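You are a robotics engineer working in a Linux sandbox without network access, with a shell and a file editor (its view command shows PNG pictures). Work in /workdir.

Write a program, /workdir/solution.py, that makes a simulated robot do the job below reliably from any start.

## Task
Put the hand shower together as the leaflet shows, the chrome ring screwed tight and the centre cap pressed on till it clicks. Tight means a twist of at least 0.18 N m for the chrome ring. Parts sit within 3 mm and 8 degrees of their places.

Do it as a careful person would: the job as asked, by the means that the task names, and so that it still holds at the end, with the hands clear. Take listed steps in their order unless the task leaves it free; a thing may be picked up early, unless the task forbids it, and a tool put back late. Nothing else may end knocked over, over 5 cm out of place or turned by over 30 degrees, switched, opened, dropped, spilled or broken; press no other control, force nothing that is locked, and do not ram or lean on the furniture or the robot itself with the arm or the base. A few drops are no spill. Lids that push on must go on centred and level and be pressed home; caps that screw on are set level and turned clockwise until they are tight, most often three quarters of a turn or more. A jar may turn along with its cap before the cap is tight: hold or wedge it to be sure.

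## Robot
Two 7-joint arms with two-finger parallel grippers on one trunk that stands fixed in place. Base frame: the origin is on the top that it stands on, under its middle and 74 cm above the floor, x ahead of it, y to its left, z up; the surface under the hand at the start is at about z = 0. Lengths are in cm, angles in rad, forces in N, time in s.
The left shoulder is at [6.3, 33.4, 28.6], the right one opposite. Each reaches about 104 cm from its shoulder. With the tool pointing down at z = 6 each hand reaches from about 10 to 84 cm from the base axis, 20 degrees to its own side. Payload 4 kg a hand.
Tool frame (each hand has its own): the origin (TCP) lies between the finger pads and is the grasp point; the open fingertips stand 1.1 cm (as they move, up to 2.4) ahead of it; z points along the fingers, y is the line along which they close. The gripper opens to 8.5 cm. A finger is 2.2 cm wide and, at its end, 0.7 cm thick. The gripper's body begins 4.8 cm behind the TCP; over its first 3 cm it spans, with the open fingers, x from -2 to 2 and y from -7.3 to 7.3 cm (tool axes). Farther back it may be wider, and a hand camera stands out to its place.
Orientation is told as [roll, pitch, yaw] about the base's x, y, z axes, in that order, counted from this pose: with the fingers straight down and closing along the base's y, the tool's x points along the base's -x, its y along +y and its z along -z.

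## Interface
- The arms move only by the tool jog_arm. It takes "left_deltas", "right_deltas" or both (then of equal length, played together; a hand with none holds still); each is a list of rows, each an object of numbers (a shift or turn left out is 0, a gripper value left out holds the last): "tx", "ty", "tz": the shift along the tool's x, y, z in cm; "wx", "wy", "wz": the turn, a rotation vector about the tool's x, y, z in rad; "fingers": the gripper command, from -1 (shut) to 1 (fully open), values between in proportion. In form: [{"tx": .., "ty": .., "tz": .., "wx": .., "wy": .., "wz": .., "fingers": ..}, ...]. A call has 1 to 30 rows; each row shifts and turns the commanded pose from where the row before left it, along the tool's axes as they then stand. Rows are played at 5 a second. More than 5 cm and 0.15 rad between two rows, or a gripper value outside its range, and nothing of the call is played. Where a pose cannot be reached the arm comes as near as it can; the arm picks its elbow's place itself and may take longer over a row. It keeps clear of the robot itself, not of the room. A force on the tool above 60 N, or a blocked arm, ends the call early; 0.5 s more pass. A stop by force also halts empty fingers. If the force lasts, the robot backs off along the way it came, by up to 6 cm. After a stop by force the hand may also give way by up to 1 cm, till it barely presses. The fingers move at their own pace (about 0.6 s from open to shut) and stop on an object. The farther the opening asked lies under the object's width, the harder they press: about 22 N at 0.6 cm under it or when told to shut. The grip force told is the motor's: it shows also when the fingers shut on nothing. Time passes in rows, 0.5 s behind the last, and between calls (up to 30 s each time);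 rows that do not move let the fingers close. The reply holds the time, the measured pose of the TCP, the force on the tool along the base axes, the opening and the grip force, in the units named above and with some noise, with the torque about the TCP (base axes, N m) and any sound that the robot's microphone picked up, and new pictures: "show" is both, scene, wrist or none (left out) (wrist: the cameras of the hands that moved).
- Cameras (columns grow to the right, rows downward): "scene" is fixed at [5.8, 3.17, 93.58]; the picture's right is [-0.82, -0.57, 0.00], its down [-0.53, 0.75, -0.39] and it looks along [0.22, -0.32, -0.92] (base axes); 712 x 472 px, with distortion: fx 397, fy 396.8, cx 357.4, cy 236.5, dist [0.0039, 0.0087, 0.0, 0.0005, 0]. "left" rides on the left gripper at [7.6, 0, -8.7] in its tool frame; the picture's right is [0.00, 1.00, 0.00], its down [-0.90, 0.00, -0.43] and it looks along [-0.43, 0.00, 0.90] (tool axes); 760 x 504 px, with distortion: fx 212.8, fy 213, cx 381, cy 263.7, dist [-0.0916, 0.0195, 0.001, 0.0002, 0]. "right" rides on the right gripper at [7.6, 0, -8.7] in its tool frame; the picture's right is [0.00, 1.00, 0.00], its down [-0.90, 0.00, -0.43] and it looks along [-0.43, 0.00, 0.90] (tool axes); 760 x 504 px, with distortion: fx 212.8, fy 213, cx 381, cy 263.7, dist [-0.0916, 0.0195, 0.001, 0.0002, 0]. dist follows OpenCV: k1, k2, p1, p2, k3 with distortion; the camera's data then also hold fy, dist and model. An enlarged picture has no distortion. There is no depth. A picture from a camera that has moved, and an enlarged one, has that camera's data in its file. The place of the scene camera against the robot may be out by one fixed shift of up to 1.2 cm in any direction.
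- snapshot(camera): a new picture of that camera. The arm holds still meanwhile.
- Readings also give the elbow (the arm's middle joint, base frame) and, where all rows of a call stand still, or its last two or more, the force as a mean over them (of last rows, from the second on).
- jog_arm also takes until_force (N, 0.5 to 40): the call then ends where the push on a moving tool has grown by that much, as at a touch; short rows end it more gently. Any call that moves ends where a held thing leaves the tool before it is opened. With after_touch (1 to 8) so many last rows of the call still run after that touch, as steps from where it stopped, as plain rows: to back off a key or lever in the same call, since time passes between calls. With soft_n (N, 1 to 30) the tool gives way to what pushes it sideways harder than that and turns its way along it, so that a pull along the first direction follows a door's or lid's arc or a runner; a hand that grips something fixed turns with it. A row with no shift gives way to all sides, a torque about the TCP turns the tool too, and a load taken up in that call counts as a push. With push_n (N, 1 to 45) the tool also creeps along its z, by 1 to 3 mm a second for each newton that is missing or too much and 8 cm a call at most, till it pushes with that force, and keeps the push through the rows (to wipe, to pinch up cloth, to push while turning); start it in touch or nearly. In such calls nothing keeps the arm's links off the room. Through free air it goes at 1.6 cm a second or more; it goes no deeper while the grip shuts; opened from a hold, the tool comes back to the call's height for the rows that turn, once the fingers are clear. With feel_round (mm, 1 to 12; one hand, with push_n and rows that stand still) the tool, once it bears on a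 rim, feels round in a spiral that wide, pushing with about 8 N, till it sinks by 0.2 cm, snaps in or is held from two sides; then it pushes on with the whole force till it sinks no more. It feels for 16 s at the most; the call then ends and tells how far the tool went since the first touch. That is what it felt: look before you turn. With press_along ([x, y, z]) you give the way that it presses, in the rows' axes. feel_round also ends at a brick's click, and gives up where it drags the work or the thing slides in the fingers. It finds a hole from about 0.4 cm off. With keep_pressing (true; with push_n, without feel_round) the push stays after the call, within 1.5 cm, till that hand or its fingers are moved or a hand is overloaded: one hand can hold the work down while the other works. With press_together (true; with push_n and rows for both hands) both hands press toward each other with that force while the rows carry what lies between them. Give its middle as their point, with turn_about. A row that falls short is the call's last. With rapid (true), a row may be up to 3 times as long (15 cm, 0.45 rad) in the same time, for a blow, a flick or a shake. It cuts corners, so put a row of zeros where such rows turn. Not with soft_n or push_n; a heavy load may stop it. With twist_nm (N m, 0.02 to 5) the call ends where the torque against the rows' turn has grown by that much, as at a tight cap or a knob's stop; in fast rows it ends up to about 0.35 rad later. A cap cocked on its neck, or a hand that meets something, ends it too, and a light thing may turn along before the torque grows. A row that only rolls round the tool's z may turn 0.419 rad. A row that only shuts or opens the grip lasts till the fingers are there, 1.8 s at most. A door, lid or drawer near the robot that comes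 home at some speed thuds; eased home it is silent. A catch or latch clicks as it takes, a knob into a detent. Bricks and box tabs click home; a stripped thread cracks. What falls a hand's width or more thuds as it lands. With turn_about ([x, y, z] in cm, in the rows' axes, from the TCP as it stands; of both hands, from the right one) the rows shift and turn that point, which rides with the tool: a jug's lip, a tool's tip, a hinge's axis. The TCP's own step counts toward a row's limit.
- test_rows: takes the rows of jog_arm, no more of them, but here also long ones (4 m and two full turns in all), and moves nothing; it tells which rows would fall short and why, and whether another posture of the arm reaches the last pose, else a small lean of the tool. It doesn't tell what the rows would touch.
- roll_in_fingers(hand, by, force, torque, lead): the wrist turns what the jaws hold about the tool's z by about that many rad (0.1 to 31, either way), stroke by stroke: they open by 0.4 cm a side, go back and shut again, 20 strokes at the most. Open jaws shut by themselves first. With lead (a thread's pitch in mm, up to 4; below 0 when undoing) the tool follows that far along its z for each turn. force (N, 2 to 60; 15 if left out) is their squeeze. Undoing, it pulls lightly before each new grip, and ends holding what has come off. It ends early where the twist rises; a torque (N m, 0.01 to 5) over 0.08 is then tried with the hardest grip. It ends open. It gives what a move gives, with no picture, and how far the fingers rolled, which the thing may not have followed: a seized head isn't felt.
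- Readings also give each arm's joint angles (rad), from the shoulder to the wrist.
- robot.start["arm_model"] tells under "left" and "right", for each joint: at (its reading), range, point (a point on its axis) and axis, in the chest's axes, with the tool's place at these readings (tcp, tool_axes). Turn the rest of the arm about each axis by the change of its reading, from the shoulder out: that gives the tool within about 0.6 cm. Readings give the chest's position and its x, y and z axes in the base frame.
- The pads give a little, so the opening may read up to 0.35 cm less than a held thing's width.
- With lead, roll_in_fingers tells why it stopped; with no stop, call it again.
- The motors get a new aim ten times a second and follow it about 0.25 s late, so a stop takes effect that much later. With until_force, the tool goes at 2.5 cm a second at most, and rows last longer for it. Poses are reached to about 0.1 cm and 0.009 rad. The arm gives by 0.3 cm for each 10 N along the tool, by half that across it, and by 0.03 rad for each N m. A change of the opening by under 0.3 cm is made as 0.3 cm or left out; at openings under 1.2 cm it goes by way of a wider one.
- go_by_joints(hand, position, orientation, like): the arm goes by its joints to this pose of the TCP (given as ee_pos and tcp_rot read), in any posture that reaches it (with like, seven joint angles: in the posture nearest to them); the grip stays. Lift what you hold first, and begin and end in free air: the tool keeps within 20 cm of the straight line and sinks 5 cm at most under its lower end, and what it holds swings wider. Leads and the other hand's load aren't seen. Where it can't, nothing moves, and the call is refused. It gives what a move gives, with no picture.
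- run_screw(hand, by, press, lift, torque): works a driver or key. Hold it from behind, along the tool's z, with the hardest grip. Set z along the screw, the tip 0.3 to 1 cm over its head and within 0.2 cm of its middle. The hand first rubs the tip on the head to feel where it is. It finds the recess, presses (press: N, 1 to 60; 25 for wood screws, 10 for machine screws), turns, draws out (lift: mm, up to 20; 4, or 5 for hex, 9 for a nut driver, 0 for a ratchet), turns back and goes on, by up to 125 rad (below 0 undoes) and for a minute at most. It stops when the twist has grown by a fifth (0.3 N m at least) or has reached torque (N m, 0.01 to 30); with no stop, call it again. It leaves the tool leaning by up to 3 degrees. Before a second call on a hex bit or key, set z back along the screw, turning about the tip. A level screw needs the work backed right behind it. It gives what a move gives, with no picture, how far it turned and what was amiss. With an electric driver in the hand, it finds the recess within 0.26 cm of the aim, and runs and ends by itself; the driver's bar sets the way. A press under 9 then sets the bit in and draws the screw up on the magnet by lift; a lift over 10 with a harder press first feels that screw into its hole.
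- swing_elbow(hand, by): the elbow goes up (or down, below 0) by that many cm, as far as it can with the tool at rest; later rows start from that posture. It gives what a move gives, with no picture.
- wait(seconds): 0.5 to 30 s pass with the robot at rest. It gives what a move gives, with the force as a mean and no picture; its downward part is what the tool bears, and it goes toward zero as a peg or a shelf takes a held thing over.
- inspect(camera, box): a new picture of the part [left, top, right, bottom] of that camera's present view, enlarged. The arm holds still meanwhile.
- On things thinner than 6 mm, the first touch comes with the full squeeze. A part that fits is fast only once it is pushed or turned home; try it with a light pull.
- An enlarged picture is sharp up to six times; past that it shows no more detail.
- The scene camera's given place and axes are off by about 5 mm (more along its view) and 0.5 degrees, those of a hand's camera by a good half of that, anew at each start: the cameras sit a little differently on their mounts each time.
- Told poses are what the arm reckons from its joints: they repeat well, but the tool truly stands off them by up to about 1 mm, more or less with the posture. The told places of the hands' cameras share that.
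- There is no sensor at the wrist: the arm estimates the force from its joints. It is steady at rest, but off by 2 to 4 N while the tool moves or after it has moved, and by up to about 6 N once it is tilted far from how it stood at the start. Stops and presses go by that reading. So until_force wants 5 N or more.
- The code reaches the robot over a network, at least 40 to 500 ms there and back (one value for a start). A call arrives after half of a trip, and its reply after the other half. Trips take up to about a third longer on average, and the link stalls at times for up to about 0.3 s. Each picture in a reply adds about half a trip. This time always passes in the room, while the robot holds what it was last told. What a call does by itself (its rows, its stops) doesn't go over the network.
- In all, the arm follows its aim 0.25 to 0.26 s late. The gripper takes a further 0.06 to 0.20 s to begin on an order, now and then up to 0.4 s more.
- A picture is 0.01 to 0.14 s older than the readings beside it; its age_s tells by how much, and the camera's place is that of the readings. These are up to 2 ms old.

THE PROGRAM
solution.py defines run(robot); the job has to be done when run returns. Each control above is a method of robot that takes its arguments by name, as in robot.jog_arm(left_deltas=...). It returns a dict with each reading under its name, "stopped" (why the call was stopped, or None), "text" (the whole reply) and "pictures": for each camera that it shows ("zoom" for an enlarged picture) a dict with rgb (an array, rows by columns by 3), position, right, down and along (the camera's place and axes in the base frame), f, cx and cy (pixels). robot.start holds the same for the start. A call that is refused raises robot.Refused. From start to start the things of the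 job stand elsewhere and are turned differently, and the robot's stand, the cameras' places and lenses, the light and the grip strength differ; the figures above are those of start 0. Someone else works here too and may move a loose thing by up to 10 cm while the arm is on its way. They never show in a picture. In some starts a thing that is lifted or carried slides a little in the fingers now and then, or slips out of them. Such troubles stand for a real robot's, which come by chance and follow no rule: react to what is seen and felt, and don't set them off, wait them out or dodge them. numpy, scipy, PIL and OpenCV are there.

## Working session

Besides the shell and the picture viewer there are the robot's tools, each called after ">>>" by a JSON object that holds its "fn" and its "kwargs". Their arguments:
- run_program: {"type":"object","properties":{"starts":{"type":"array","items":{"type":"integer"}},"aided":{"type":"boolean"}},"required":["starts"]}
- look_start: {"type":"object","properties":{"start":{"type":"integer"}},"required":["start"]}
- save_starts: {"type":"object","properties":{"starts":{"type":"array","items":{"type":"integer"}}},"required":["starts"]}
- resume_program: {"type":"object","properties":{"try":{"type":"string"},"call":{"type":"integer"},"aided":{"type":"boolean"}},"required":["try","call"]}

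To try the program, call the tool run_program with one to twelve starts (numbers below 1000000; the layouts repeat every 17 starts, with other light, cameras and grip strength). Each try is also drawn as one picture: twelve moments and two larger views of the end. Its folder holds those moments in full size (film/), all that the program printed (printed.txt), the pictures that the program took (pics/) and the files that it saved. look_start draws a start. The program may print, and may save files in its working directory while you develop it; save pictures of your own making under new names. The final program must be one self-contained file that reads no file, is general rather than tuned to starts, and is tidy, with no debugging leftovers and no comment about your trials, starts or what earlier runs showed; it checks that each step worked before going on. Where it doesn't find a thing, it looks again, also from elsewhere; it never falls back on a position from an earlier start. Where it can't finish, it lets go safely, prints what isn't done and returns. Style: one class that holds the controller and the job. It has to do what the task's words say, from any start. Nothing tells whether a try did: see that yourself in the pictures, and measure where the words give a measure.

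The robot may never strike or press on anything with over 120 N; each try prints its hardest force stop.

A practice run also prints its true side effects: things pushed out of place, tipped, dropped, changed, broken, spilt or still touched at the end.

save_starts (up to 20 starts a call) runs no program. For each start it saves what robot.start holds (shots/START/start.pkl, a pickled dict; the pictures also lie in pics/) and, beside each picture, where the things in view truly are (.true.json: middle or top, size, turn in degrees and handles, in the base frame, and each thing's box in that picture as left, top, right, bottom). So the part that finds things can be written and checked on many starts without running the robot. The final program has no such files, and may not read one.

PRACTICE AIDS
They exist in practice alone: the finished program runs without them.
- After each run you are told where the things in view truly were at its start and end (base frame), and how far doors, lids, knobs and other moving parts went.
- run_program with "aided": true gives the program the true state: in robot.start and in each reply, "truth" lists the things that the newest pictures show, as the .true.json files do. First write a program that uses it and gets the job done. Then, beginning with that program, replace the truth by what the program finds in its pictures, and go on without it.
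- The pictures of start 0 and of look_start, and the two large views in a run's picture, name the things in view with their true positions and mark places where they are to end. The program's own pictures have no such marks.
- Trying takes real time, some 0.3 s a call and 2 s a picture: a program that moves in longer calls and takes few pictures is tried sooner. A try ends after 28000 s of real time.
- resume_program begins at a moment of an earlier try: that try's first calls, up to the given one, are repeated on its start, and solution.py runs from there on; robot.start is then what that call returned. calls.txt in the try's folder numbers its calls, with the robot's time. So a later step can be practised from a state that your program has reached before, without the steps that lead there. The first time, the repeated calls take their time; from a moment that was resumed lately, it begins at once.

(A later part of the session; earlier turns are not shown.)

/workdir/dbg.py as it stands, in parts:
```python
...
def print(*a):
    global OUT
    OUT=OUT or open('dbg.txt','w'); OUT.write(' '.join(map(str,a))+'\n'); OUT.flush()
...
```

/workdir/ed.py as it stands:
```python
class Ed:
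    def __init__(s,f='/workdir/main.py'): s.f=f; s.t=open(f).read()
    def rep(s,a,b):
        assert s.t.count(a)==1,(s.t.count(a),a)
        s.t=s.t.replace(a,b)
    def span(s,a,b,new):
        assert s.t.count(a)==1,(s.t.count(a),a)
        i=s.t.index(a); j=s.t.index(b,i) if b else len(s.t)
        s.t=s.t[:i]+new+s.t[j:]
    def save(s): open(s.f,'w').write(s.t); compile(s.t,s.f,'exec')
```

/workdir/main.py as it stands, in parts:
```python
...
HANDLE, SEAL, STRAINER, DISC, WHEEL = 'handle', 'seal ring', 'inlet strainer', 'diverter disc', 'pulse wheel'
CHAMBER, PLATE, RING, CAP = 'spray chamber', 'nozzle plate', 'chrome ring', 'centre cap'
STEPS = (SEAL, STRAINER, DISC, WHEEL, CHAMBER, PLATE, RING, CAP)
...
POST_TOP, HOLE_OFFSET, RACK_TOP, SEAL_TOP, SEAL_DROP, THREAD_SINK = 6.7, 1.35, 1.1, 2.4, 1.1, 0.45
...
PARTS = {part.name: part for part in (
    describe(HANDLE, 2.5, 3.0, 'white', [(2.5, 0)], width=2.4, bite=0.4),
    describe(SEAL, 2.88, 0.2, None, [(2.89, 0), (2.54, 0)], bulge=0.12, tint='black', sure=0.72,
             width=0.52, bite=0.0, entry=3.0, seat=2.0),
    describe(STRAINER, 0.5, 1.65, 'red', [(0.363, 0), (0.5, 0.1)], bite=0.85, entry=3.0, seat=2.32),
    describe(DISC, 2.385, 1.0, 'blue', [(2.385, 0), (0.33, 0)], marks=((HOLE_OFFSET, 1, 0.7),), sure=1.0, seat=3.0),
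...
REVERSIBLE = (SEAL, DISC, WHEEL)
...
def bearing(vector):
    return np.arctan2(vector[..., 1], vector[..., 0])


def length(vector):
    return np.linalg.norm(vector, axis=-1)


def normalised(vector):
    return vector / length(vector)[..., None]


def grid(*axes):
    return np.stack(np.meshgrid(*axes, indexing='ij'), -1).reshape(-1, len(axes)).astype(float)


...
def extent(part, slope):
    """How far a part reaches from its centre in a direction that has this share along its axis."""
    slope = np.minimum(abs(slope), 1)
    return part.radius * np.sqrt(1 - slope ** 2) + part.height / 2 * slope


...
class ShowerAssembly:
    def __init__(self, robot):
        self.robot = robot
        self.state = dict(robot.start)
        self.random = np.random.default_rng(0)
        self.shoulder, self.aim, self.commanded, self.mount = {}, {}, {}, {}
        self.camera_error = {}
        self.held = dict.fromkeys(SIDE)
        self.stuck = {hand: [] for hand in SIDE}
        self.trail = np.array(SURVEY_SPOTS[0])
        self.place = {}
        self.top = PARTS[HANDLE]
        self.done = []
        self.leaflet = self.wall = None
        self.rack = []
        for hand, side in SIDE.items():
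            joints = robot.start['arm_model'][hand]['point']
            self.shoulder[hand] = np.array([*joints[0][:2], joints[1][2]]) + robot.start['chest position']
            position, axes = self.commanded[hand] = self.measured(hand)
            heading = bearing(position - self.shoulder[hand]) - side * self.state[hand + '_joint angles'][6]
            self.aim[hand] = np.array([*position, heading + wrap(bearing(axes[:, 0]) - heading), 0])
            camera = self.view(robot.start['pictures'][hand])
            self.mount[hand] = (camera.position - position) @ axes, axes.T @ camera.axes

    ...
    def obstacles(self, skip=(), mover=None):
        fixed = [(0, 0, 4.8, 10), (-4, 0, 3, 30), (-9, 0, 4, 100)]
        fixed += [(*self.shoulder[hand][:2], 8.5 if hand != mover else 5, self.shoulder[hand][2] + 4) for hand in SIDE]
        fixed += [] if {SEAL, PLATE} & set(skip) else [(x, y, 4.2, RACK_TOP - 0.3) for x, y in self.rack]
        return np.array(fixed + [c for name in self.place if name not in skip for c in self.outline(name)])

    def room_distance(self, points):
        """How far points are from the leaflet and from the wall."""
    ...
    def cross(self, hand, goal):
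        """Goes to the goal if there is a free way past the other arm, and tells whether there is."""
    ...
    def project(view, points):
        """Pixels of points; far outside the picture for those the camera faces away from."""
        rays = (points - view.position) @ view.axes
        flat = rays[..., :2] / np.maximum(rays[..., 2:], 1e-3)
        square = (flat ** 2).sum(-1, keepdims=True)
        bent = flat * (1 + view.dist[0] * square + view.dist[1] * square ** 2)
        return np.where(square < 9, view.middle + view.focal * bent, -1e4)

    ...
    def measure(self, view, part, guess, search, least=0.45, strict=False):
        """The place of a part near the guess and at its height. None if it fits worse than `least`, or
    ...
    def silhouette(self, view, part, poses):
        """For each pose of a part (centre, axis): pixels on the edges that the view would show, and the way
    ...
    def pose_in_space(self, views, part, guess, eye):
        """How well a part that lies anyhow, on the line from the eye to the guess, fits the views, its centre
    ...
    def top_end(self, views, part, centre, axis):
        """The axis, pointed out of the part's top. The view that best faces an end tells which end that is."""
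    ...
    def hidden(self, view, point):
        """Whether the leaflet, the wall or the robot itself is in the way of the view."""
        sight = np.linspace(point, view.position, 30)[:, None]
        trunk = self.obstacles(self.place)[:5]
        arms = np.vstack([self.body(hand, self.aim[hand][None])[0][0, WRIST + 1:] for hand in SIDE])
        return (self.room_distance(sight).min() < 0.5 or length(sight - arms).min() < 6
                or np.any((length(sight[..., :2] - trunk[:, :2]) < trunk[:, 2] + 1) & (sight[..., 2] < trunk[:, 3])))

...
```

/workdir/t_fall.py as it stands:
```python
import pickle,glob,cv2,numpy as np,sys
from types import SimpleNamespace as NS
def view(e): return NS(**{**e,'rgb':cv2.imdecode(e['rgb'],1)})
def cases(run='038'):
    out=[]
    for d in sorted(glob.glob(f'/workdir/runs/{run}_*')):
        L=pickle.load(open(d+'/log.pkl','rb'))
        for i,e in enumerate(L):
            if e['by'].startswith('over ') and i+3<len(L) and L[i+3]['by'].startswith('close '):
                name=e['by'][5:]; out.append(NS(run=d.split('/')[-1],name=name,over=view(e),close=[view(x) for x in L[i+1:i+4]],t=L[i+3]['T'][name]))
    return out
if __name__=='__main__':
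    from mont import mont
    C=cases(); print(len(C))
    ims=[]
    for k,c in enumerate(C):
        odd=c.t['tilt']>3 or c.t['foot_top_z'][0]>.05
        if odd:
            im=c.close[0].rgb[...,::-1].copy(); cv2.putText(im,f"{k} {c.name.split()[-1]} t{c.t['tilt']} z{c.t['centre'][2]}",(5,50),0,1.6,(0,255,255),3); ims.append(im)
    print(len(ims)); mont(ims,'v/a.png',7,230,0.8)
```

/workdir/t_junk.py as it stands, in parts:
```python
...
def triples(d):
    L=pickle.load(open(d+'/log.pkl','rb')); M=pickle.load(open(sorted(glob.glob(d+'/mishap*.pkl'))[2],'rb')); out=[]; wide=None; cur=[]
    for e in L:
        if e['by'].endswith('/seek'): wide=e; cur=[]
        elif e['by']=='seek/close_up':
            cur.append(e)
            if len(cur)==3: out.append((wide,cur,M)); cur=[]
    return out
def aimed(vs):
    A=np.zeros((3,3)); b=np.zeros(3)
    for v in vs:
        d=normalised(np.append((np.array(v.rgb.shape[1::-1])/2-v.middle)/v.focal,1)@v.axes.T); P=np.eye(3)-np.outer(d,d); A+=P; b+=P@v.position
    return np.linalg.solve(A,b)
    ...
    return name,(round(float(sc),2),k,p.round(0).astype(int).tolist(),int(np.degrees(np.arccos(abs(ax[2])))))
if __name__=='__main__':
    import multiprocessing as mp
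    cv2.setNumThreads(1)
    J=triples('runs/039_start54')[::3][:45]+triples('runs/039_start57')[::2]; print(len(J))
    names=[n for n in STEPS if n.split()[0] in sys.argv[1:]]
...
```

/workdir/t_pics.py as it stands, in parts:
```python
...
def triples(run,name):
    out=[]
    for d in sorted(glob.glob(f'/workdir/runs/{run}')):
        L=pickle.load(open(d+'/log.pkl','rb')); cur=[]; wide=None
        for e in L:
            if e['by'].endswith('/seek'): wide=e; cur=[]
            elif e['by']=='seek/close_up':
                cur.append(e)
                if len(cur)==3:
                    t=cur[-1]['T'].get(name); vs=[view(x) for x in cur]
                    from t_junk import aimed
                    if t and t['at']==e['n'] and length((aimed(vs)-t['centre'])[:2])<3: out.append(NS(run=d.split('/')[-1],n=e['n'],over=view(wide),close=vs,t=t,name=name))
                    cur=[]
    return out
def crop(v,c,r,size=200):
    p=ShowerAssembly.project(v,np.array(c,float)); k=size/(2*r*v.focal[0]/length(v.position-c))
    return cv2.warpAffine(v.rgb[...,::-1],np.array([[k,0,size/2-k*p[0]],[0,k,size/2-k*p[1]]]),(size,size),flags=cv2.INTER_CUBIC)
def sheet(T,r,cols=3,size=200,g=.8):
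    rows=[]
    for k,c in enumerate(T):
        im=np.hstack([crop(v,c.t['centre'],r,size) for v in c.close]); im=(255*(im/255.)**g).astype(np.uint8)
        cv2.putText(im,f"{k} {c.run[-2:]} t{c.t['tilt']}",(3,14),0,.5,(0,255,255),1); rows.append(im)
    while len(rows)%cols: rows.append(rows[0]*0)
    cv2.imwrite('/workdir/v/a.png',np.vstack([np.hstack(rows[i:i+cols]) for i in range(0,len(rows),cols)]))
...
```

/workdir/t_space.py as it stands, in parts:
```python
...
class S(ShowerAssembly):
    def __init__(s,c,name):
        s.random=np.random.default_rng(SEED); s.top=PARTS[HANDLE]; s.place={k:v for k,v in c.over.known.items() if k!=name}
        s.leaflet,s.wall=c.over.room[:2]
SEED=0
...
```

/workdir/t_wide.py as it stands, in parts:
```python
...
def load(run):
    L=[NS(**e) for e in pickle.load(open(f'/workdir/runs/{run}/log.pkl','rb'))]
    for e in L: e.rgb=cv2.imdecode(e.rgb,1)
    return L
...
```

View /workdir/v/a.png

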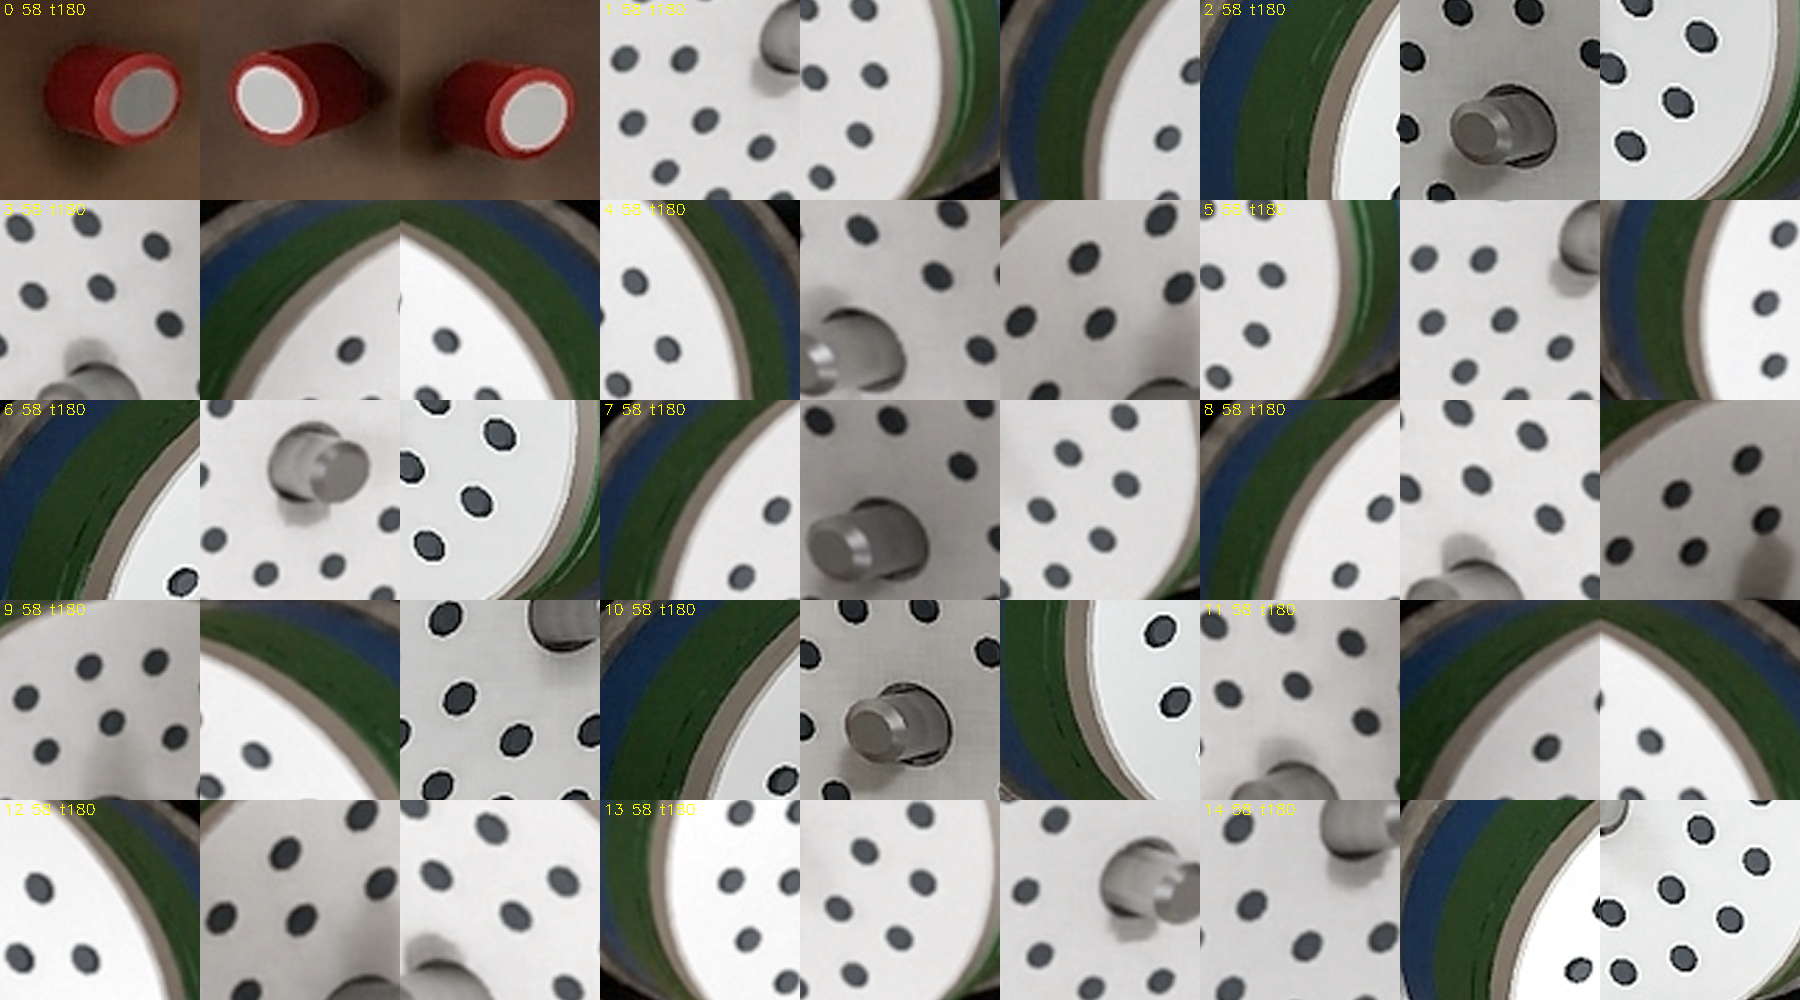

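```bash
cd /workdir && cat > t_tmp.py <<'EOF'
from t_pics import *
T=[c for c in triples('042*',STRAINER) if c.t['centre'][2]<1.2]
T=sorted(T,key=lambda c:-abs(c.t['tilt']-90))[:12]
sheet(T,1.3,size=200)
EOF
python3 t_tmp.py; grep -n "POSE chrome" runs/042_start61/dbg.txt | awk '$0~/ 4[45]\.[0-9]* +-3[678]\./' | cut -c1-170 | head -12;  grep "POSE centre" runs/042_start59/dbg.txt | sort -k6 -n -r | head -8 | cut -c1-190; grep "POSE centre" runs/042_start59/dbg.txt | grep "guess \[1[4-8]" | head -5 | cut -c1-190
```

```text
466:[835 t1279]   POSE chrome ring 0.39 [ 44.97 -36.32   2.56] [ 0.06 -1.    0.02] guess [ 44.48 -37.34   3.7 ] true [45.0, -37.4, 1.9] tilt 180 foot 0.0 (old)
467:[835 t1279]   POSE chrome ring 0.40 [ 44.97 -36.33   2.55] [-0.07  1.   -0.03] guess [ 44.48 -37.34   3.7 ] true [45.0, -37.4, 1.9] tilt 180 foot 0.0 (old)
468:[835 t1279]   POSE chrome ring 0.39 [ 44.96 -36.34   2.59] [-0.07  1.   -0.03] guess [ 44.48 -37.34   3.7 ] true [45.0, -37.4, 1.9] tilt 180 foot 0.0 (old)
572:[993 t1690]   POSE chrome ring 0.41 [ 44.6  -36.76   2.73] [-0.71  0.69 -0.12] guess [ 44.74 -37.69   3.7 ] true [45.0, -37.4, 1.9] tilt 180 foot 0.0 (old)
573:[993 t1690]   POSE chrome ring 0.41 [ 44.6  -36.79   2.67] [-0.7   0.7  -0.12] guess [ 44.74 -37.69   3.7 ] true [45.0, -37.4, 1.9] tilt 180 foot 0.0 (old)
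574:[993 t1690]   POSE chrome ring 0.41 [ 44.6  -36.78   2.73] [ 0.71 -0.7   0.11] guess [ 44.74 -37.69   3.7 ] true [45.0, -37.4, 1.9] tilt 180 foot 0.0 (old)
674:[1150 t2114]   POSE chrome ring 0.38 [ 44.62 -36.72   2.66] [-0.52  0.84 -0.15] guess [ 44.87 -37.98   3.7 ] true [45.0, -37.4, 1.9] tilt 180 foot 0.0 (old)
675:[1150 t2114]   POSE chrome ring 0.38 [ 44.63 -36.73   2.65] [-0.51  0.84 -0.15] guess [ 44.87 -37.98   3.7 ] true [45.0, -37.4, 1.9] tilt 180 foot 0.0 (old)
676:[1150 t2114]   POSE chrome ring 0.40 [ 44.93 -37.25   1.66] [ 0.03 -0.02  1.  ] guess [ 44.87 -37.98   3.7 ] true [45.0, -37.4, 1.9] tilt 180 foot 0.0 (old)
761:[1279 t2449]   POSE chrome ring 0.39 [ 45.62 -37.45   2.81] [-0.92  0.24  0.3 ] guess [ 44.75 -37.96   3.7 ] true [45.0, -37.4, 1.9] tilt 180 foot 0.0 (old)
762:[1279 t2449]   POSE chrome ring 0.40 [ 45.61 -37.45   2.82] [-0.92  0.25  0.3 ] guess [ 44.75 -37.96   3.7 ] true [45.0, -37.4, 1.9] tilt 180 foot 0.0 (old)
763:[1279 t2449]   POSE chrome ring 0.41 [ 45.   -37.28   1.8 ] [-0.04 -0.01 -1.  ] guess [ 44.75 -37.96   3.7 ] true [45.0, -37.4, 1.9] tilt 180 foot 0.0 (old)
[1892 t4408]   POSE centre cap 0.85 [16.07 10.32  0.73] [-0.6  -0.8   0.04] guess [16.04 10.14  1.2 ] true [16.0, 10.4, 0.8] tilt 86 foot -0.4
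[1892 t4408]   POSE centre cap 0.85 [16.06 10.33  0.73] [ 0.6   0.8  -0.04] guess [16.04 10.14  1.2 ] true [16.0, 10.4, 0.8] tilt 86 foot -0.4
[1892 t4408]   POSE centre cap 0.84 [16.06 10.33  0.72] [-0.61 -0.79  0.04] guess [16.04 10.14  1.2 ] true [16.0, 10.4, 0.8] tilt 86 foot -0.4
[2167 t5184]   POSE centre cap 0.81 [16.13 10.46  0.68] [-0.19  0.52 -0.83] guess [16.61 11.42  1.2 ] true [16.0, 10.4, 0.8] tilt 86 foot -0.4
[2167 t5184]   POSE centre cap 0.81 [16.11 10.46  0.71] [ 0.2  -0.51  0.83] guess [16.61 11.42  1.2 ] true [16.0, 10.4, 0.8] tilt 86 foot -0.4
[2167 t5184]   POSE centre cap 0.80 [16.12 10.45  0.7 ] [ 0.21 -0.53  0.82] guess [16.61 11.42  1.2 ] true [16.0, 10.4, 0.8] tilt 86 foot -0.4
[2231 t5361]   POSE centre cap 0.79 [16.15 10.38  0.69] [-0.6  -0.8  -0.05] guess [16.22 10.15  1.2 ] true [16.0, 10.4, 0.8] tilt 86 foot -0.4
[2231 t5361]   POSE centre cap 0.79 [16.14 10.37  0.7 ] [-0.59 -0.81 -0.04] guess [16.22 10.15  1.2 ] true [16.0, 10.4, 0.8] tilt 86 foot -0.4
[1095 t2139]   POSE centre cap 0.77 [16.15 10.35  0.74] [0.61 0.79 0.02] guess [16.08 10.1   1.2 ] true [16.0, 10.4, 0.8] tilt 86 foot -0.4
[1095 t2139]   POSE centre cap 0.77 [16.15 10.35  0.74] [0.62 0.79 0.04] guess [16.08 10.1   1.2 ] true [16.0, 10.4, 0.8] tilt 86 foot -0.4
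[1095 t2139]   POSE centre cap 0.77 [16.1  10.31  0.77] [ 0.6   0.8  -0.04] guess [16.08 10.1   1.2 ] true [16.0, 10.4, 0.8] tilt 86 foot -0.4
[1284 t2673]   POSE centre cap 0.74 [16.16 10.33  0.78] [ 0.28  0.11 -0.95] guess [16.33 10.12  1.2 ] true [16.0, 10.4, 0.8] tilt 86 foot -0.4
[1284 t2673]   POSE centre cap 0.73 [16.16 10.33  0.79] [-0.28 -0.11  0.95] guess [16.33 10.12  1.2 ] true [16.0, 10.4, 0.8] tilt 86 foot -0.4
```

View /workdir/v/a.png

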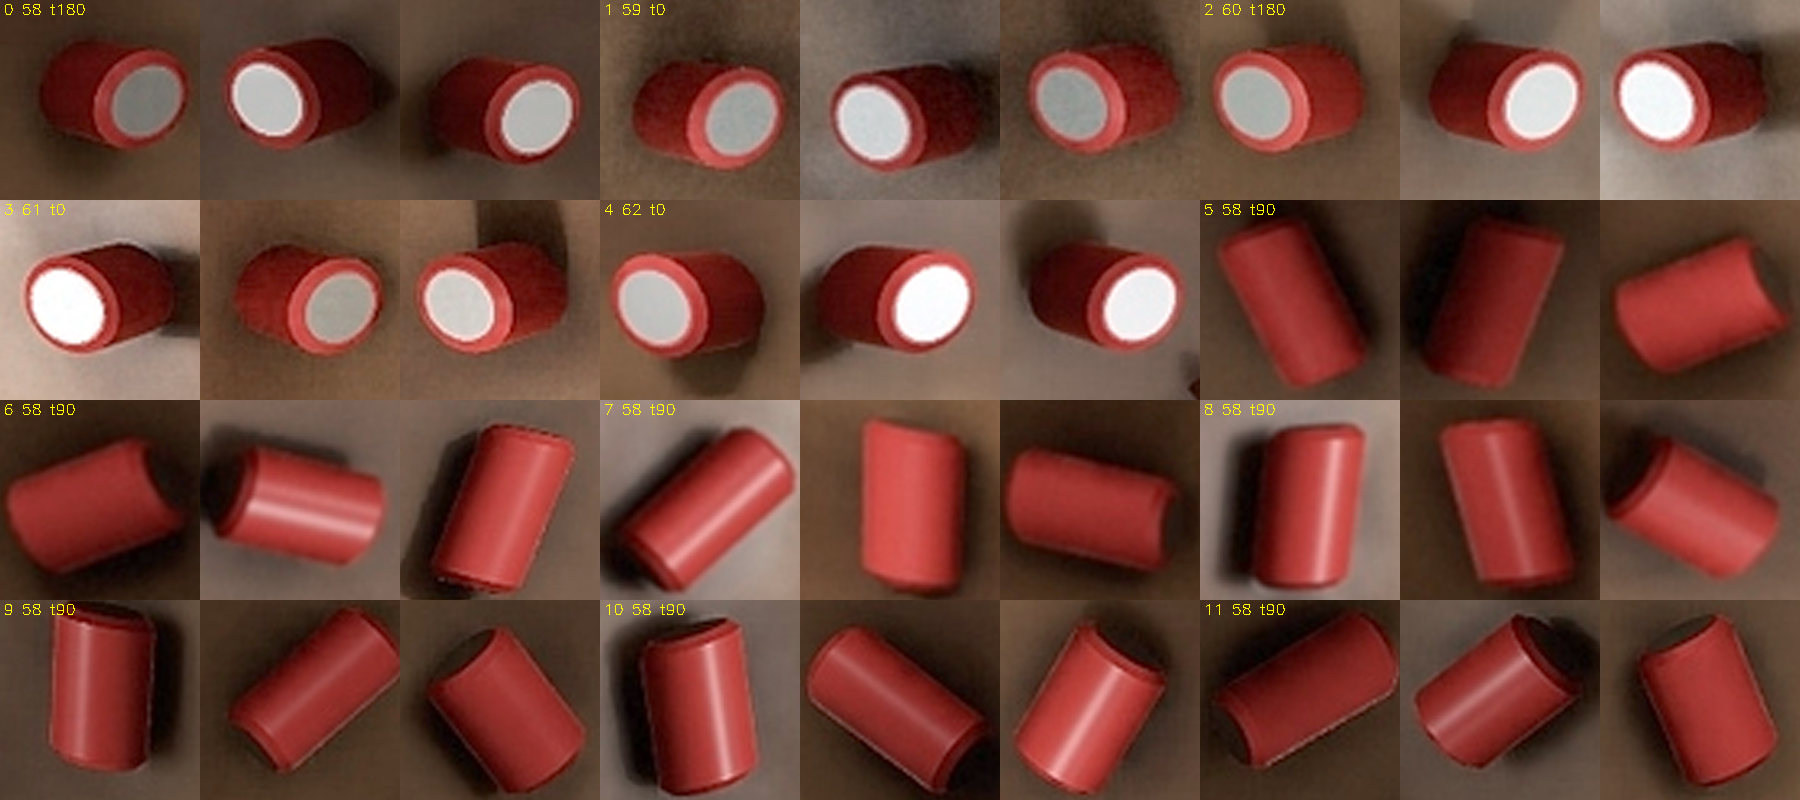

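```bash
cd /workdir && sed -i "s/if t and t\['at'\]==e\['n'\] and length/if t and (t['at']==e['n'] or t['tilt']>170) and length/" t_pics.py && cat > t_tmp.py <<'EOF'
from t_pics import *
A=[c for c in triples('042_start61',RING) if c.t['tilt']>170][:3]
C=cases(); A+=[NS(**vars(C[k])) for k in (35,25,8)]
sheet(A,4,size=200); a=cv2.imread('v/a.png')
B=[c for c in triples('042_start59',CAP) if c.t['tilt']>70][:4]+[c for c in triples('042_start6[02]',CAP) if 70<c.t['tilt']<100][:3]+[c for c in triples('042_start6[02]',CAP) if c.t['tilt']>100][:2]
sheet(B,1.4,size=200,g=.6); cv2.imwrite('v/a.png',np.vstack([a,cv2.imread('v/a.png')]))
EOF
python3 t_tmp.py
```

```text
(no output)
```

View /workdir/v/a.png

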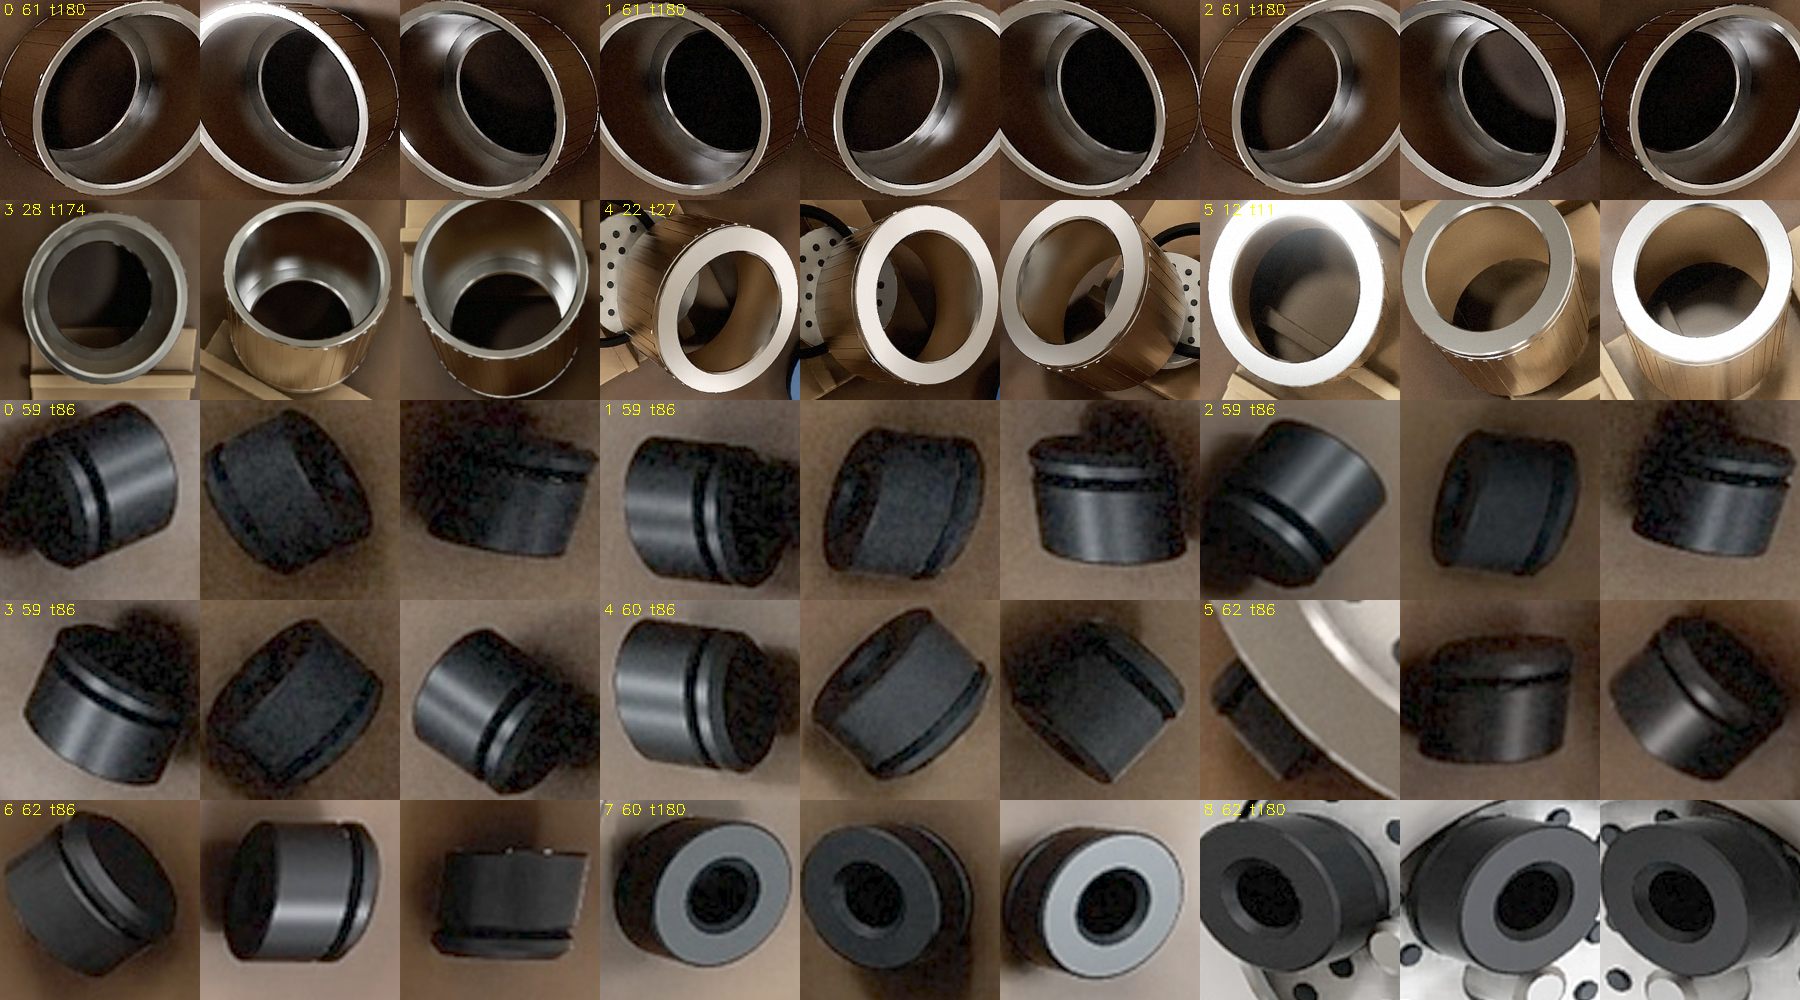

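```bash
cd /workdir && cp main.py main_v6.py && cat > e2.py <<'EOF'
from ed import Ed
e=Ed()
e.rep("REVERSIBLE = (SEAL, DISC, WHEEL)","REVERSIBLE = (SEAL, STRAINER, DISC, WHEEL)")
e.rep("vanes=(), tint=colour, hollow=None, sure","vanes=(), tint=colour, hollow=None, grooves=(), sure")
e.rep("tint='black', hollow=0.35,\n","tint='black', hollow=0.35,\n             grooves=(0.32,), ")
e.rep("             grooves=(0.32,),              bite","             grooves=(0.32,), bite")
e.span("    def silhouette(","    def pose_in_space(",'''    def silhouette(self, view, part, poses):
        """For each pose of a part (centre, axis): pixels on its edges, and the way out of the part at each, as long
        as the piece of edge that the view would show. Last, for each: 1 if the edge runs across that way,
        -1 if it runs along it."""
        circle, front = np.arange(24) * np.pi / 12, np.linspace(-1.3, 1.3, 11)
        outline, sided = max(part.vanes or [part.radius]), part.name in (RING, CAP)
        edges = [grid([radius], circle, [0.5 - depth / part.height], [0], [1], [sided])
                 for radius, depth in part.rims if depth < 0.5]
        edges += [grid([outline, part.hollow] if sided else [], circle, [0.5], [0], [1], [-1]),
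                  grid(part.vanes, circle, [0.5], [0], [-1], [0]),
                  grid([outline], front, [-0.5], [0], [not part.vanes], [0]),
                  grid([part.width / 2 if part.vanes else outline], [-1.57, 1.57], front[::2] / 4, [1], [1], [0])]
        edges += [grid([outline], front, [end * (0.5 - depth / part.height)], [0], [1], [end])
                  for depth in part.grooves for end in (1, -1)]
        radius, angle, level, upright, run, end = np.vstack(edges).T[..., None]
        centre, sight = poses[:, None, :3], view.position - poses[:, None, :3]
        facing = np.sign((sight * poses[:, None, 3:]).sum(-1, keepdims=True))
        axis = poses[:, None, 3:] * facing
        aside = normalised(np.cross(axis, sight))
        out = np.cos(angle) * np.cross(aside, axis) + np.sin(angle) * aside
        points = centre + radius * out + level * part.height * axis
        along = np.where(upright, 0.55 * part.height * axis, radius * np.cross(axis, out)) * (end * facing >= 0)
        pixels = self.project(view, points)
        across = (self.project(view, points + 0.02 * along) - pixels) @ [1j, -1]
        outward = (pixels - self.project(view, centre)) @ [1, 1j] * np.where(radius > outline - 0.32 * min(outline, 1) ** 4, 1, -1)[:, 0]
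        return pixels, across * np.sign((across * outward.conj()).real), run[:, 0]

'''.replace("outline - 0.32 * min(outline, 1) ** 4","outline - 0.12"))
e.rep('''            score = -1.0 * (taken.any(1) & (abs(poses[:, 5]) > 0.95) | (poses[:, 2] < extent(part, poses[:, 5]) - 0.5))
''','''            score = -1.0 * (taken.any(1) & (abs(poses[:, 5]) > 0.95) | (poses[:, 2] < extent(part, poses[:, 5]) - 0.5)
                            | (self.room_distance(poses[:, :3]) < part.radius))
''')
e.rep('''            poses = np.vstack([best, np.tile(best, (10, 1)) + change])
''','''            poses = np.vstack([best, best * [1, 1, 1, -1, -1, -1], np.tile(best, (10, 1)) + change])
''')
e.span("    def top_end(","    def hidden(",'''    def top_end(self, views, part, centre, axis):
        """The axis, pointed out of the part's top. Of parts with nozzles, the views that face an end tell which it is."""
        if part.name in REVERSIBLE:
            return axis * np.copysign(1, axis[2])
        if not part.marks:
            return axis
        facing = np.array([normalised(view.position - centre) @ axis for view in views])
        facing, axis = (each * np.sign(facing[abs(facing).argmax()]) for each in (facing, axis))
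        frame = Rotation.align_vectors([axis], [[0, 0, 1]])[0].as_matrix()
        turned = [SimpleNamespace(**{**vars(view), 'position': (view.position - centre) @ frame, 'axes': frame.T @ view.axes})
                  for view, share in zip(views, facing) if share > 0.8 * facing.max()]
        tops = [self.measure(view, part, np.array([0, 0, part.height / 2, 0]), 0.4, 0.55, True) for view in turned]
        return -axis if any(top is None for top in tops) else axis

''')
e.save()
EOF
python3 e2.py; cat > t_all.py <<'EOF'
# all recorded close-view triples, scored for the part that was sought
import pickle,glob,os,sys,re
from t_space import *
from t_fall import view
from t_junk import aimed
from types import SimpleNamespace as NS
def collect(runs):
    out=[]
    for d in sorted(sum((glob.glob(f'/workdir/runs/{r}') for r in runs),[])):
        L=pickle.load(open(d+'/log.pkl','rb')); cur=[]
        Ms=[pickle.load(open(f,'rb')) for f in sorted(glob.glob(d+'/mishap*.pkl'),key=lambda f:int(re.findall(r'mishap(\d+)',f)[0]))]
        sought={int(m.group(1)):m.group(2) for m in re.finditer(r'\[(\d+) t\d+\]   POSE (\w+ \w+)',open(d+'/dbg.txt').read())}
        for e in L:
            if e['by'].endswith('/seek'): wide=e; cur=[]
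            elif e['by']=='seek/close_up':
                cur.append(e)
                if e['n'] in sought:
                    name=sought[e['n']]; M=[m for m in Ms if len(m['done'])==STEPS.index(name)]
                    if M and len(cur)>1: out.append(NS(run=d.split('/')[-1],n=e['n'],name=name,wide={k:v for k,v in wide.items() if k!='rgb'},cur=cur[-3:],M={k:M[-1][k] for k in('place','leaflet','wall','top')},t=cur[-1]['T'][name]))
                    cur=[]
    return out
def job(k):
    c=J[k]; s=S(NS(over=NS(known=c.M['place'],room=(c.M['leaflet'],c.M['wall']))),c.name); s.top=c.M['top']; part=PARTS[c.name]
    vs=[view(e) for e in c.cur]; g=aimed(vs); g[2]=part.height+RACK_TOP*(c.name in(SEAL,PLATE))
    sc,p,ax=s.pose_in_space(vs,part,g,c.wide['position'])
    true=length((g-c.t['centre'])[:2])<part.radius+1.5
    if true or length(p-c.t['centre'])<1.5:
        ax=s.top_end(vs,part,p,ax); tilt=np.degrees(np.arccos(ax[2])); tt=c.t['tilt']
        if c.name in REVERSIBLE: tt=min(tt,180-tt)
        return c.name,True,round(float(sc),2),f"{k}:{c.run[-2:]} t{c.t['tilt']} e{length(p-c.t['centre']):.1f} d{tilt-tt:.0f} b{np.degrees(bearing(ax)):.0f}"+(' BAD' if length(p-c.t['centre'])>.4 or abs(tilt-tt)>15 else '')
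    return c.name,False,round(float(sc),2),f"{k}:{c.run[-2:]} {p.round().astype(int).tolist()} t{np.degrees(np.arccos(ax[2])):.0f} r{s.room_distance(p):.0f}"
J=collect(['039_start49','039_start54','041*','042*'])
if __name__=='__main__':
    import multiprocessing as mp
    cv2.setNumThreads(1)
    for w in sys.argv[2:]:
        ks=[k for k,c in enumerate(J) if c.name.startswith(w)]
        tr=[k for k in ks if length((aimed([view(e) for e in J[k].cur])-J[k].t['centre'])[:2])<PARTS[J[k].name].radius+1.5]
        jk=[k for k in ks if k not in tr]; n=int(sys.argv[1]); jk=[jk[i] for i in np.unique(np.linspace(0,len(jk)-1,n).astype(int))] if jk and n else []
        with mp.Pool(2) as P: R=P.map(job,tr+jk)
        print(w,len(tr),len(jk)); print(' true:',' | '.join(f'{r[2]} {r[3]}' for r in sorted(R,key=lambda r:r[2]) if r[1])); print(' junk:',' | '.join(f'{r[2]} {r[3]}' for r in sorted(R,key=lambda r:-r[2]) if not r[1])[:400])
EOF
time python3 t_all.py 50 chrome centre
```

```text
chrome 12 50
 true: 0.92 318:59 t0 e0.1 d1 b33 | 0.99 554:61 t180 e0.2 d-1 b-145 | 1.0 574:61 t180 e0.2 d-2 b-10 | 1.03 509:60 t0 e0.1 d1 b-14 | 1.03 542:61 t180 e0.1 d-1 b-150 | 1.04 587:61 t180 e0.2 d-1 b-132 | 1.05 529:61 t180 e0.2 d-1 b150 | 1.05 625:62 t0 e0.1 d1 b87 | 1.06 325:59 t0 e0.1 d1 b51 | 1.06 564:61 t180 e0.2 d-2 b-127 | 1.07 599:61 t180 e0.2 d-1 b-10 | 1.1 608:61 t180 e0.1 d-1 b-143
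 junk: 0.48 263:58 [40, -11, 3] t157 r29 | 0.46 250:58 [39, -11, 3] t155 r29 | 0.45 237:58 [39, -11, 3] t148 r29 | 0.45 254:58 [40, -12, 3] t90 r30 | 0.44 200:58 [40, -12, 3] t91 r30 | 0.44 229:58 [39, -12, 3] t152 r29 | 0.43 216:58 [44, 20, 4] t97 r3 | 0.43 267:58 [40, -11, 3] t152 r29 | 0.43 271:58 [39, -12, 3] t156 r29 | 0.43 582:61 [36, -31, 3] t160 r33 | 0.42 179:58 [40, -11, 3] t150 r29 | 0.42 212:
centre 28 50
 true: 0.68 628:62 t86 e0.1 d-3 b-54 | 0.7 364:59 t86 e0.2 d-60 b-156 BAD | 0.7 402:59 t86 e0.2 d68 b95 BAD | 0.77 417:59 t86 e0.2 d1 b53 | 0.77 456:59 t86 e0.3 d68 b12 BAD | 0.77 477:59 t86 e0.2 d-0 b53 | 0.79 326:59 t86 e0.1 d4 b50 | 0.79 383:59 t86 e0.2 d-1 b53 | 0.81 344:59 t86 e0.2 d-59 b-151 BAD | 0.82 356:59 t86 e0.2 d60 b110 BAD | 0.82 434:59 t86 e0.2 d0 b53 | 0.82 511:60 t86 e0.1 d-64 b-150 BAD | 0.83 4:49 t86 e0.3 d75 b123 BAD | 0.83 428:59 t86 e0.3 d66 b97 BAD | 0.84 0:49 t86 e0.3 d75 b142 BAD | 0.84 1:49 t86 e0.4 d76 b127 BAD | 0.86 632:62 t86 e0.5 d82 b-159 BAD | 0.87 3:49 t86 e0.1 d-69 b-127 BAD | 0.87 631:62 t86 e0.4 d79 b68 BAD | 0.9 5:49 t86 e0.3 d-72 b155 BAD | 0.91 2:49 t86 e0.3 d76 b53 BAD | 0.92 7:49 t86 e0.3 d76 b68 BAD | 0.99 626:62 t180 e0.1 d-2 b-14 | 1.07 633:62 t0 e0.1 d2 b84 | 1.08 510:60 t180 e0.2 d-2 b93 | 1.08 627:62 t180 e0.1 d-3 b-48 | 1.1 6:49 t180 e0.2 d-5 b175 | 1.17 512:60 t0 e0.1 d2 b-100 | 1.21 8:49 t0 e0.1 d3 b-69
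 junk: 0.62 471:59 [33, 55, 2] t113 r2 | 0.58 479:59 [46, 42, 2] t116 r2 | 0.56 437:59 [51, 37, 2] t115 r2 | 0.53 340:59 [0, 57, 1] t67 r25 | 0.52 404:59 [46, 29, 1] t62 r1 | 0.5 414:59 [-2, 56, 1] t61 r27 | 0.49 458:59 [42, 27, 6] t65 r2 | 0.48 372:59 [5, -2, 0] t84 r30 | 0.46 351:59 [6, 0, 0] t77 r29 | 0.46 425:59 [12, -34, 1] t57 r45 | 0.45 397:59 [50, 38, 4] t70 r1 | 0.44 390:59 [38, 20, 1] t68 r1 | 
real	6m11.552s
user	10m49.408s
sys	0m55.342s
```

```bash
cd /workdir && cat > e2.py <<'EOF'
from ed import Ed
e=Ed()
e.span("        known = np.array([self.outline(name)[0] for name in self.place])\n","        poses = self.random.normal(size=(14000","")
e.span("            taken = (length(poses[:, None, :2] - known","            for view, (shrink, image)","            score = -self.oddness(part, poses)\n")
e.rep("    def pose_in_space(",'''    def oddness(self, part, poses):
        """How unlikely a fallen part is to rest in these poses (centre, axis): inside the table, the leaflet or a
        known part, or hovering or leaning with nothing near to hold it."""
        known, things = np.array([self.outline(name)[0] for name in self.place]), self.obstacles()
        level, gap = abs(poses[:, 5]), poses[:, 2] - extent(part, poses[:, 5])
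        taken = ((length(poses[:, None, :2] - known[:, :2]) < 0.5) & (poses[:, 2:3] < known[:, 3] - 0.2)).any(1)
        impossible = taken & (level > 0.95) | (gap < -0.5) | (self.room_distance(poses[:, :3]) < max(part.radius, 2.5))
        alone = (length(poses[:, None, :2] - things[:, :2]) - things[:, 2]).min(1) > part.radius + 1
        return impossible + 0.3 * (alone & ((gap > 0.5) | (level > 0.22) & (level < 0.96)))

    def pose_in_space(''')
e.rep("hollow=2.5, sure=0.66,","hollow=2.5, sure=0.6,")
e.rep("grooves=(0.32,), bite","grooves=(0.32,), sure=0.65, bite")
e.save()
EOF
python3 e2.py; python3 - <<'EOF'
from ed import Ed
d=Ed('/workdir/t_space.py')
d.rep("        s.leaflet,s.wall=c.over.room[:2]","        s.leaflet,s.wall=c.over.room[:2]; s.rack=c.over.room[2]; s.shoulder={'left':np.array([6.3,33.4,28.6]),'right':np.array([6.3,-33.4,28.6])}")
d.save()
d=Ed('/workdir/t_all.py')
d.rep("room=(c.M['leaflet'],c.M['wall'])","room=(c.M['leaflet'],c.M['wall'],c.M['rack'])")
d.rep("for k in('place','leaflet','wall','top')","for k in('place','leaflet','wall','top','rack')")
d.save()
EOF
time python3 t_all.py 0 centre inlet
```

```text
centre 28 0
 true: 0.69 628:62 t86 e0.1 d-3 b-54 | 0.74 456:59 t86 e0.3 d78 b38 BAD | 0.75 356:59 t86 e0.3 d78 b64 BAD | 0.76 402:59 t86 e0.1 d5 b52 | 0.76 428:59 t86 e0.4 d86 b-84 BAD | 0.77 344:59 t86 e0.3 d78 b47 BAD | 0.77 364:59 t86 e0.1 d-4 b57 | 0.77 477:59 t86 e0.2 d1 b53 | 0.78 383:59 t86 e0.2 d-1 b55 | 0.78 417:59 t86 e0.1 d6 b53 | 0.79 326:59 t86 e0.1 d5 b50 | 0.81 434:59 t86 e0.2 d-0 b54 | 0.82 4:49 t86 e0.3 d80 b112 BAD | 0.83 0:49 t86 e0.4 d78 b127 BAD | 0.83 1:49 t86 e0.4 d79 b121 BAD | 0.85 3:49 t86 e0.1 d-71 b-120 BAD | 0.86 632:62 t86 e0.4 d82 b-159 BAD | 0.88 2:49 t86 e0.3 d79 b58 BAD | 0.9 5:49 t86 e0.3 d-72 b155 BAD |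 0.91 7:49 t86 e0.3 d78 b69 BAD | 0.97 511:60 t86 e0.1 d-3 b53 | 0.99 626:62 t180 e0.1 d-2 b-14 | 1.07 633:62 t0 e0.1 d2 b96 | 1.08 510:60 t180 e0.2 d-2 b91 | 1.08 627:62 t180 e0.1 d-2 b-53 | 1.1 6:49 t180 e0.1 d-4 b172 | 1.16 512:60 t0 e0.1 d3 b-85 | 1.21 8:49 t0 e0.1 d4 b-69
 junk: 
inlet 25 0
 true: 0.95 302:59 t90 e0.1 d-7 b94 | 0.96 303:59 t90 e0.1 d-4 b-29 | 0.97 163:58 t90 e0.1 d-5 b-72 | 0.97 305:59 t90 e0.3 d-9 b-110 | 0.99 168:58 t90 e0.1 d-5 b18 | 1.0 306:59 t90 e0.2 d-6 b-58 | 1.01 165:58 t90 e0.2 d-8 b153 | 1.03 169:58 t90 e0.1 d-4 b-57 | 1.04 500:60 t90 e0.2 d-5 b-64 | 1.05 518:61 t90 e0.0 d-3 b137 | 1.06 162:58 t90 e0.1 d-3 b108 | 1.06 304:59 t90 e0.2 d-6 b-70 | 1.06 499:60 t90 e0.1 d-1 b-61 | 1.08 166:58 t90 e0.2 d-3 b-14 | 1.08 170:58 t90 e0.1 d-4 b1 | 1.1 516:61 t90 e0.1 d-4 b163 | 1.12 164:58 t90 e0.1 d-2 b-73 | 1.13 498:60 t90 e0.0 d-4 b-151 | 1.14 519:61 t90 e0.1 d-0 b162 | 1.15 171:58 t90 e0.1 d-8 b-9 | 1.38 501:60 t180 e0.2 d1 b-174 | 1.42 307:59 t0 e0.2 d2 b-26 | 1.43 172:58 t180 e0.1 d2 b80 | 1.44 618:62 t0 e0.1 d1 b6 | 1.47 520:61 t0 e0.1 d1 b33
 junk: 
real	1m51.271s
user	3m2.980s
sys	0m13.429s
```

```bash
cd /workdir && cat > t_tmp.py <<'EOF'
from t_all import *
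from t_pics import crop
def draw(s,v,part,p,ax,c,size=200,r=1.4):
    im=crop(v,c,r,size); im=(255*(im/255.)**.6).astype(np.uint8)
    q=s.project(v,np.array(c,float)); k=size/(2*r*v.focal[0]/length(v.position-c))
    px,ac,run=s.silhouette(v,part,np.append(p,ax)[None])
    for a,w in zip(px[0],ac[0]):
        if abs(w)>0: cv2.circle(im,tuple(((a-q)*k+size/2).astype(int)),1,(0,255,255),-1)
    return im
rows=[]
for k in (0,3,7,344,456,632):
    c=J[k]; s=S(NS(over=NS(known=c.M['place'],room=(c.M['leaflet'],c.M['wall'],c.M['rack']))),c.name); s.top=c.M['top']; part=PARTS[c.name]
    vs=[view(e) for e in c.cur]; g=aimed(vs); g[2]=part.height; row=[np.hstack([(255*(crop(v,c.t['centre'],1.4)/255.)**.6).astype(np.uint8) for v in vs])]
    for mode in (0,1):
        if mode: s.oddness=lambda part,poses:1.*(abs(poses[:,5])>.15)
        sc,p,ax=s.pose_in_space(vs,part,g,c.wide['position'])
        im=np.hstack([draw(s,v,part,p,ax,c.t['centre']) for v in vs]); cv2.putText(im,'%.2f'%sc,(3,14),0,.5,(0,255,255),1); row.append(im)
    rows.append(np.hstack(row))
cv2.imwrite('v/a.png',np.vstack(rows))
EOF
python3 t_tmp.py
```

```text
(no output)
```

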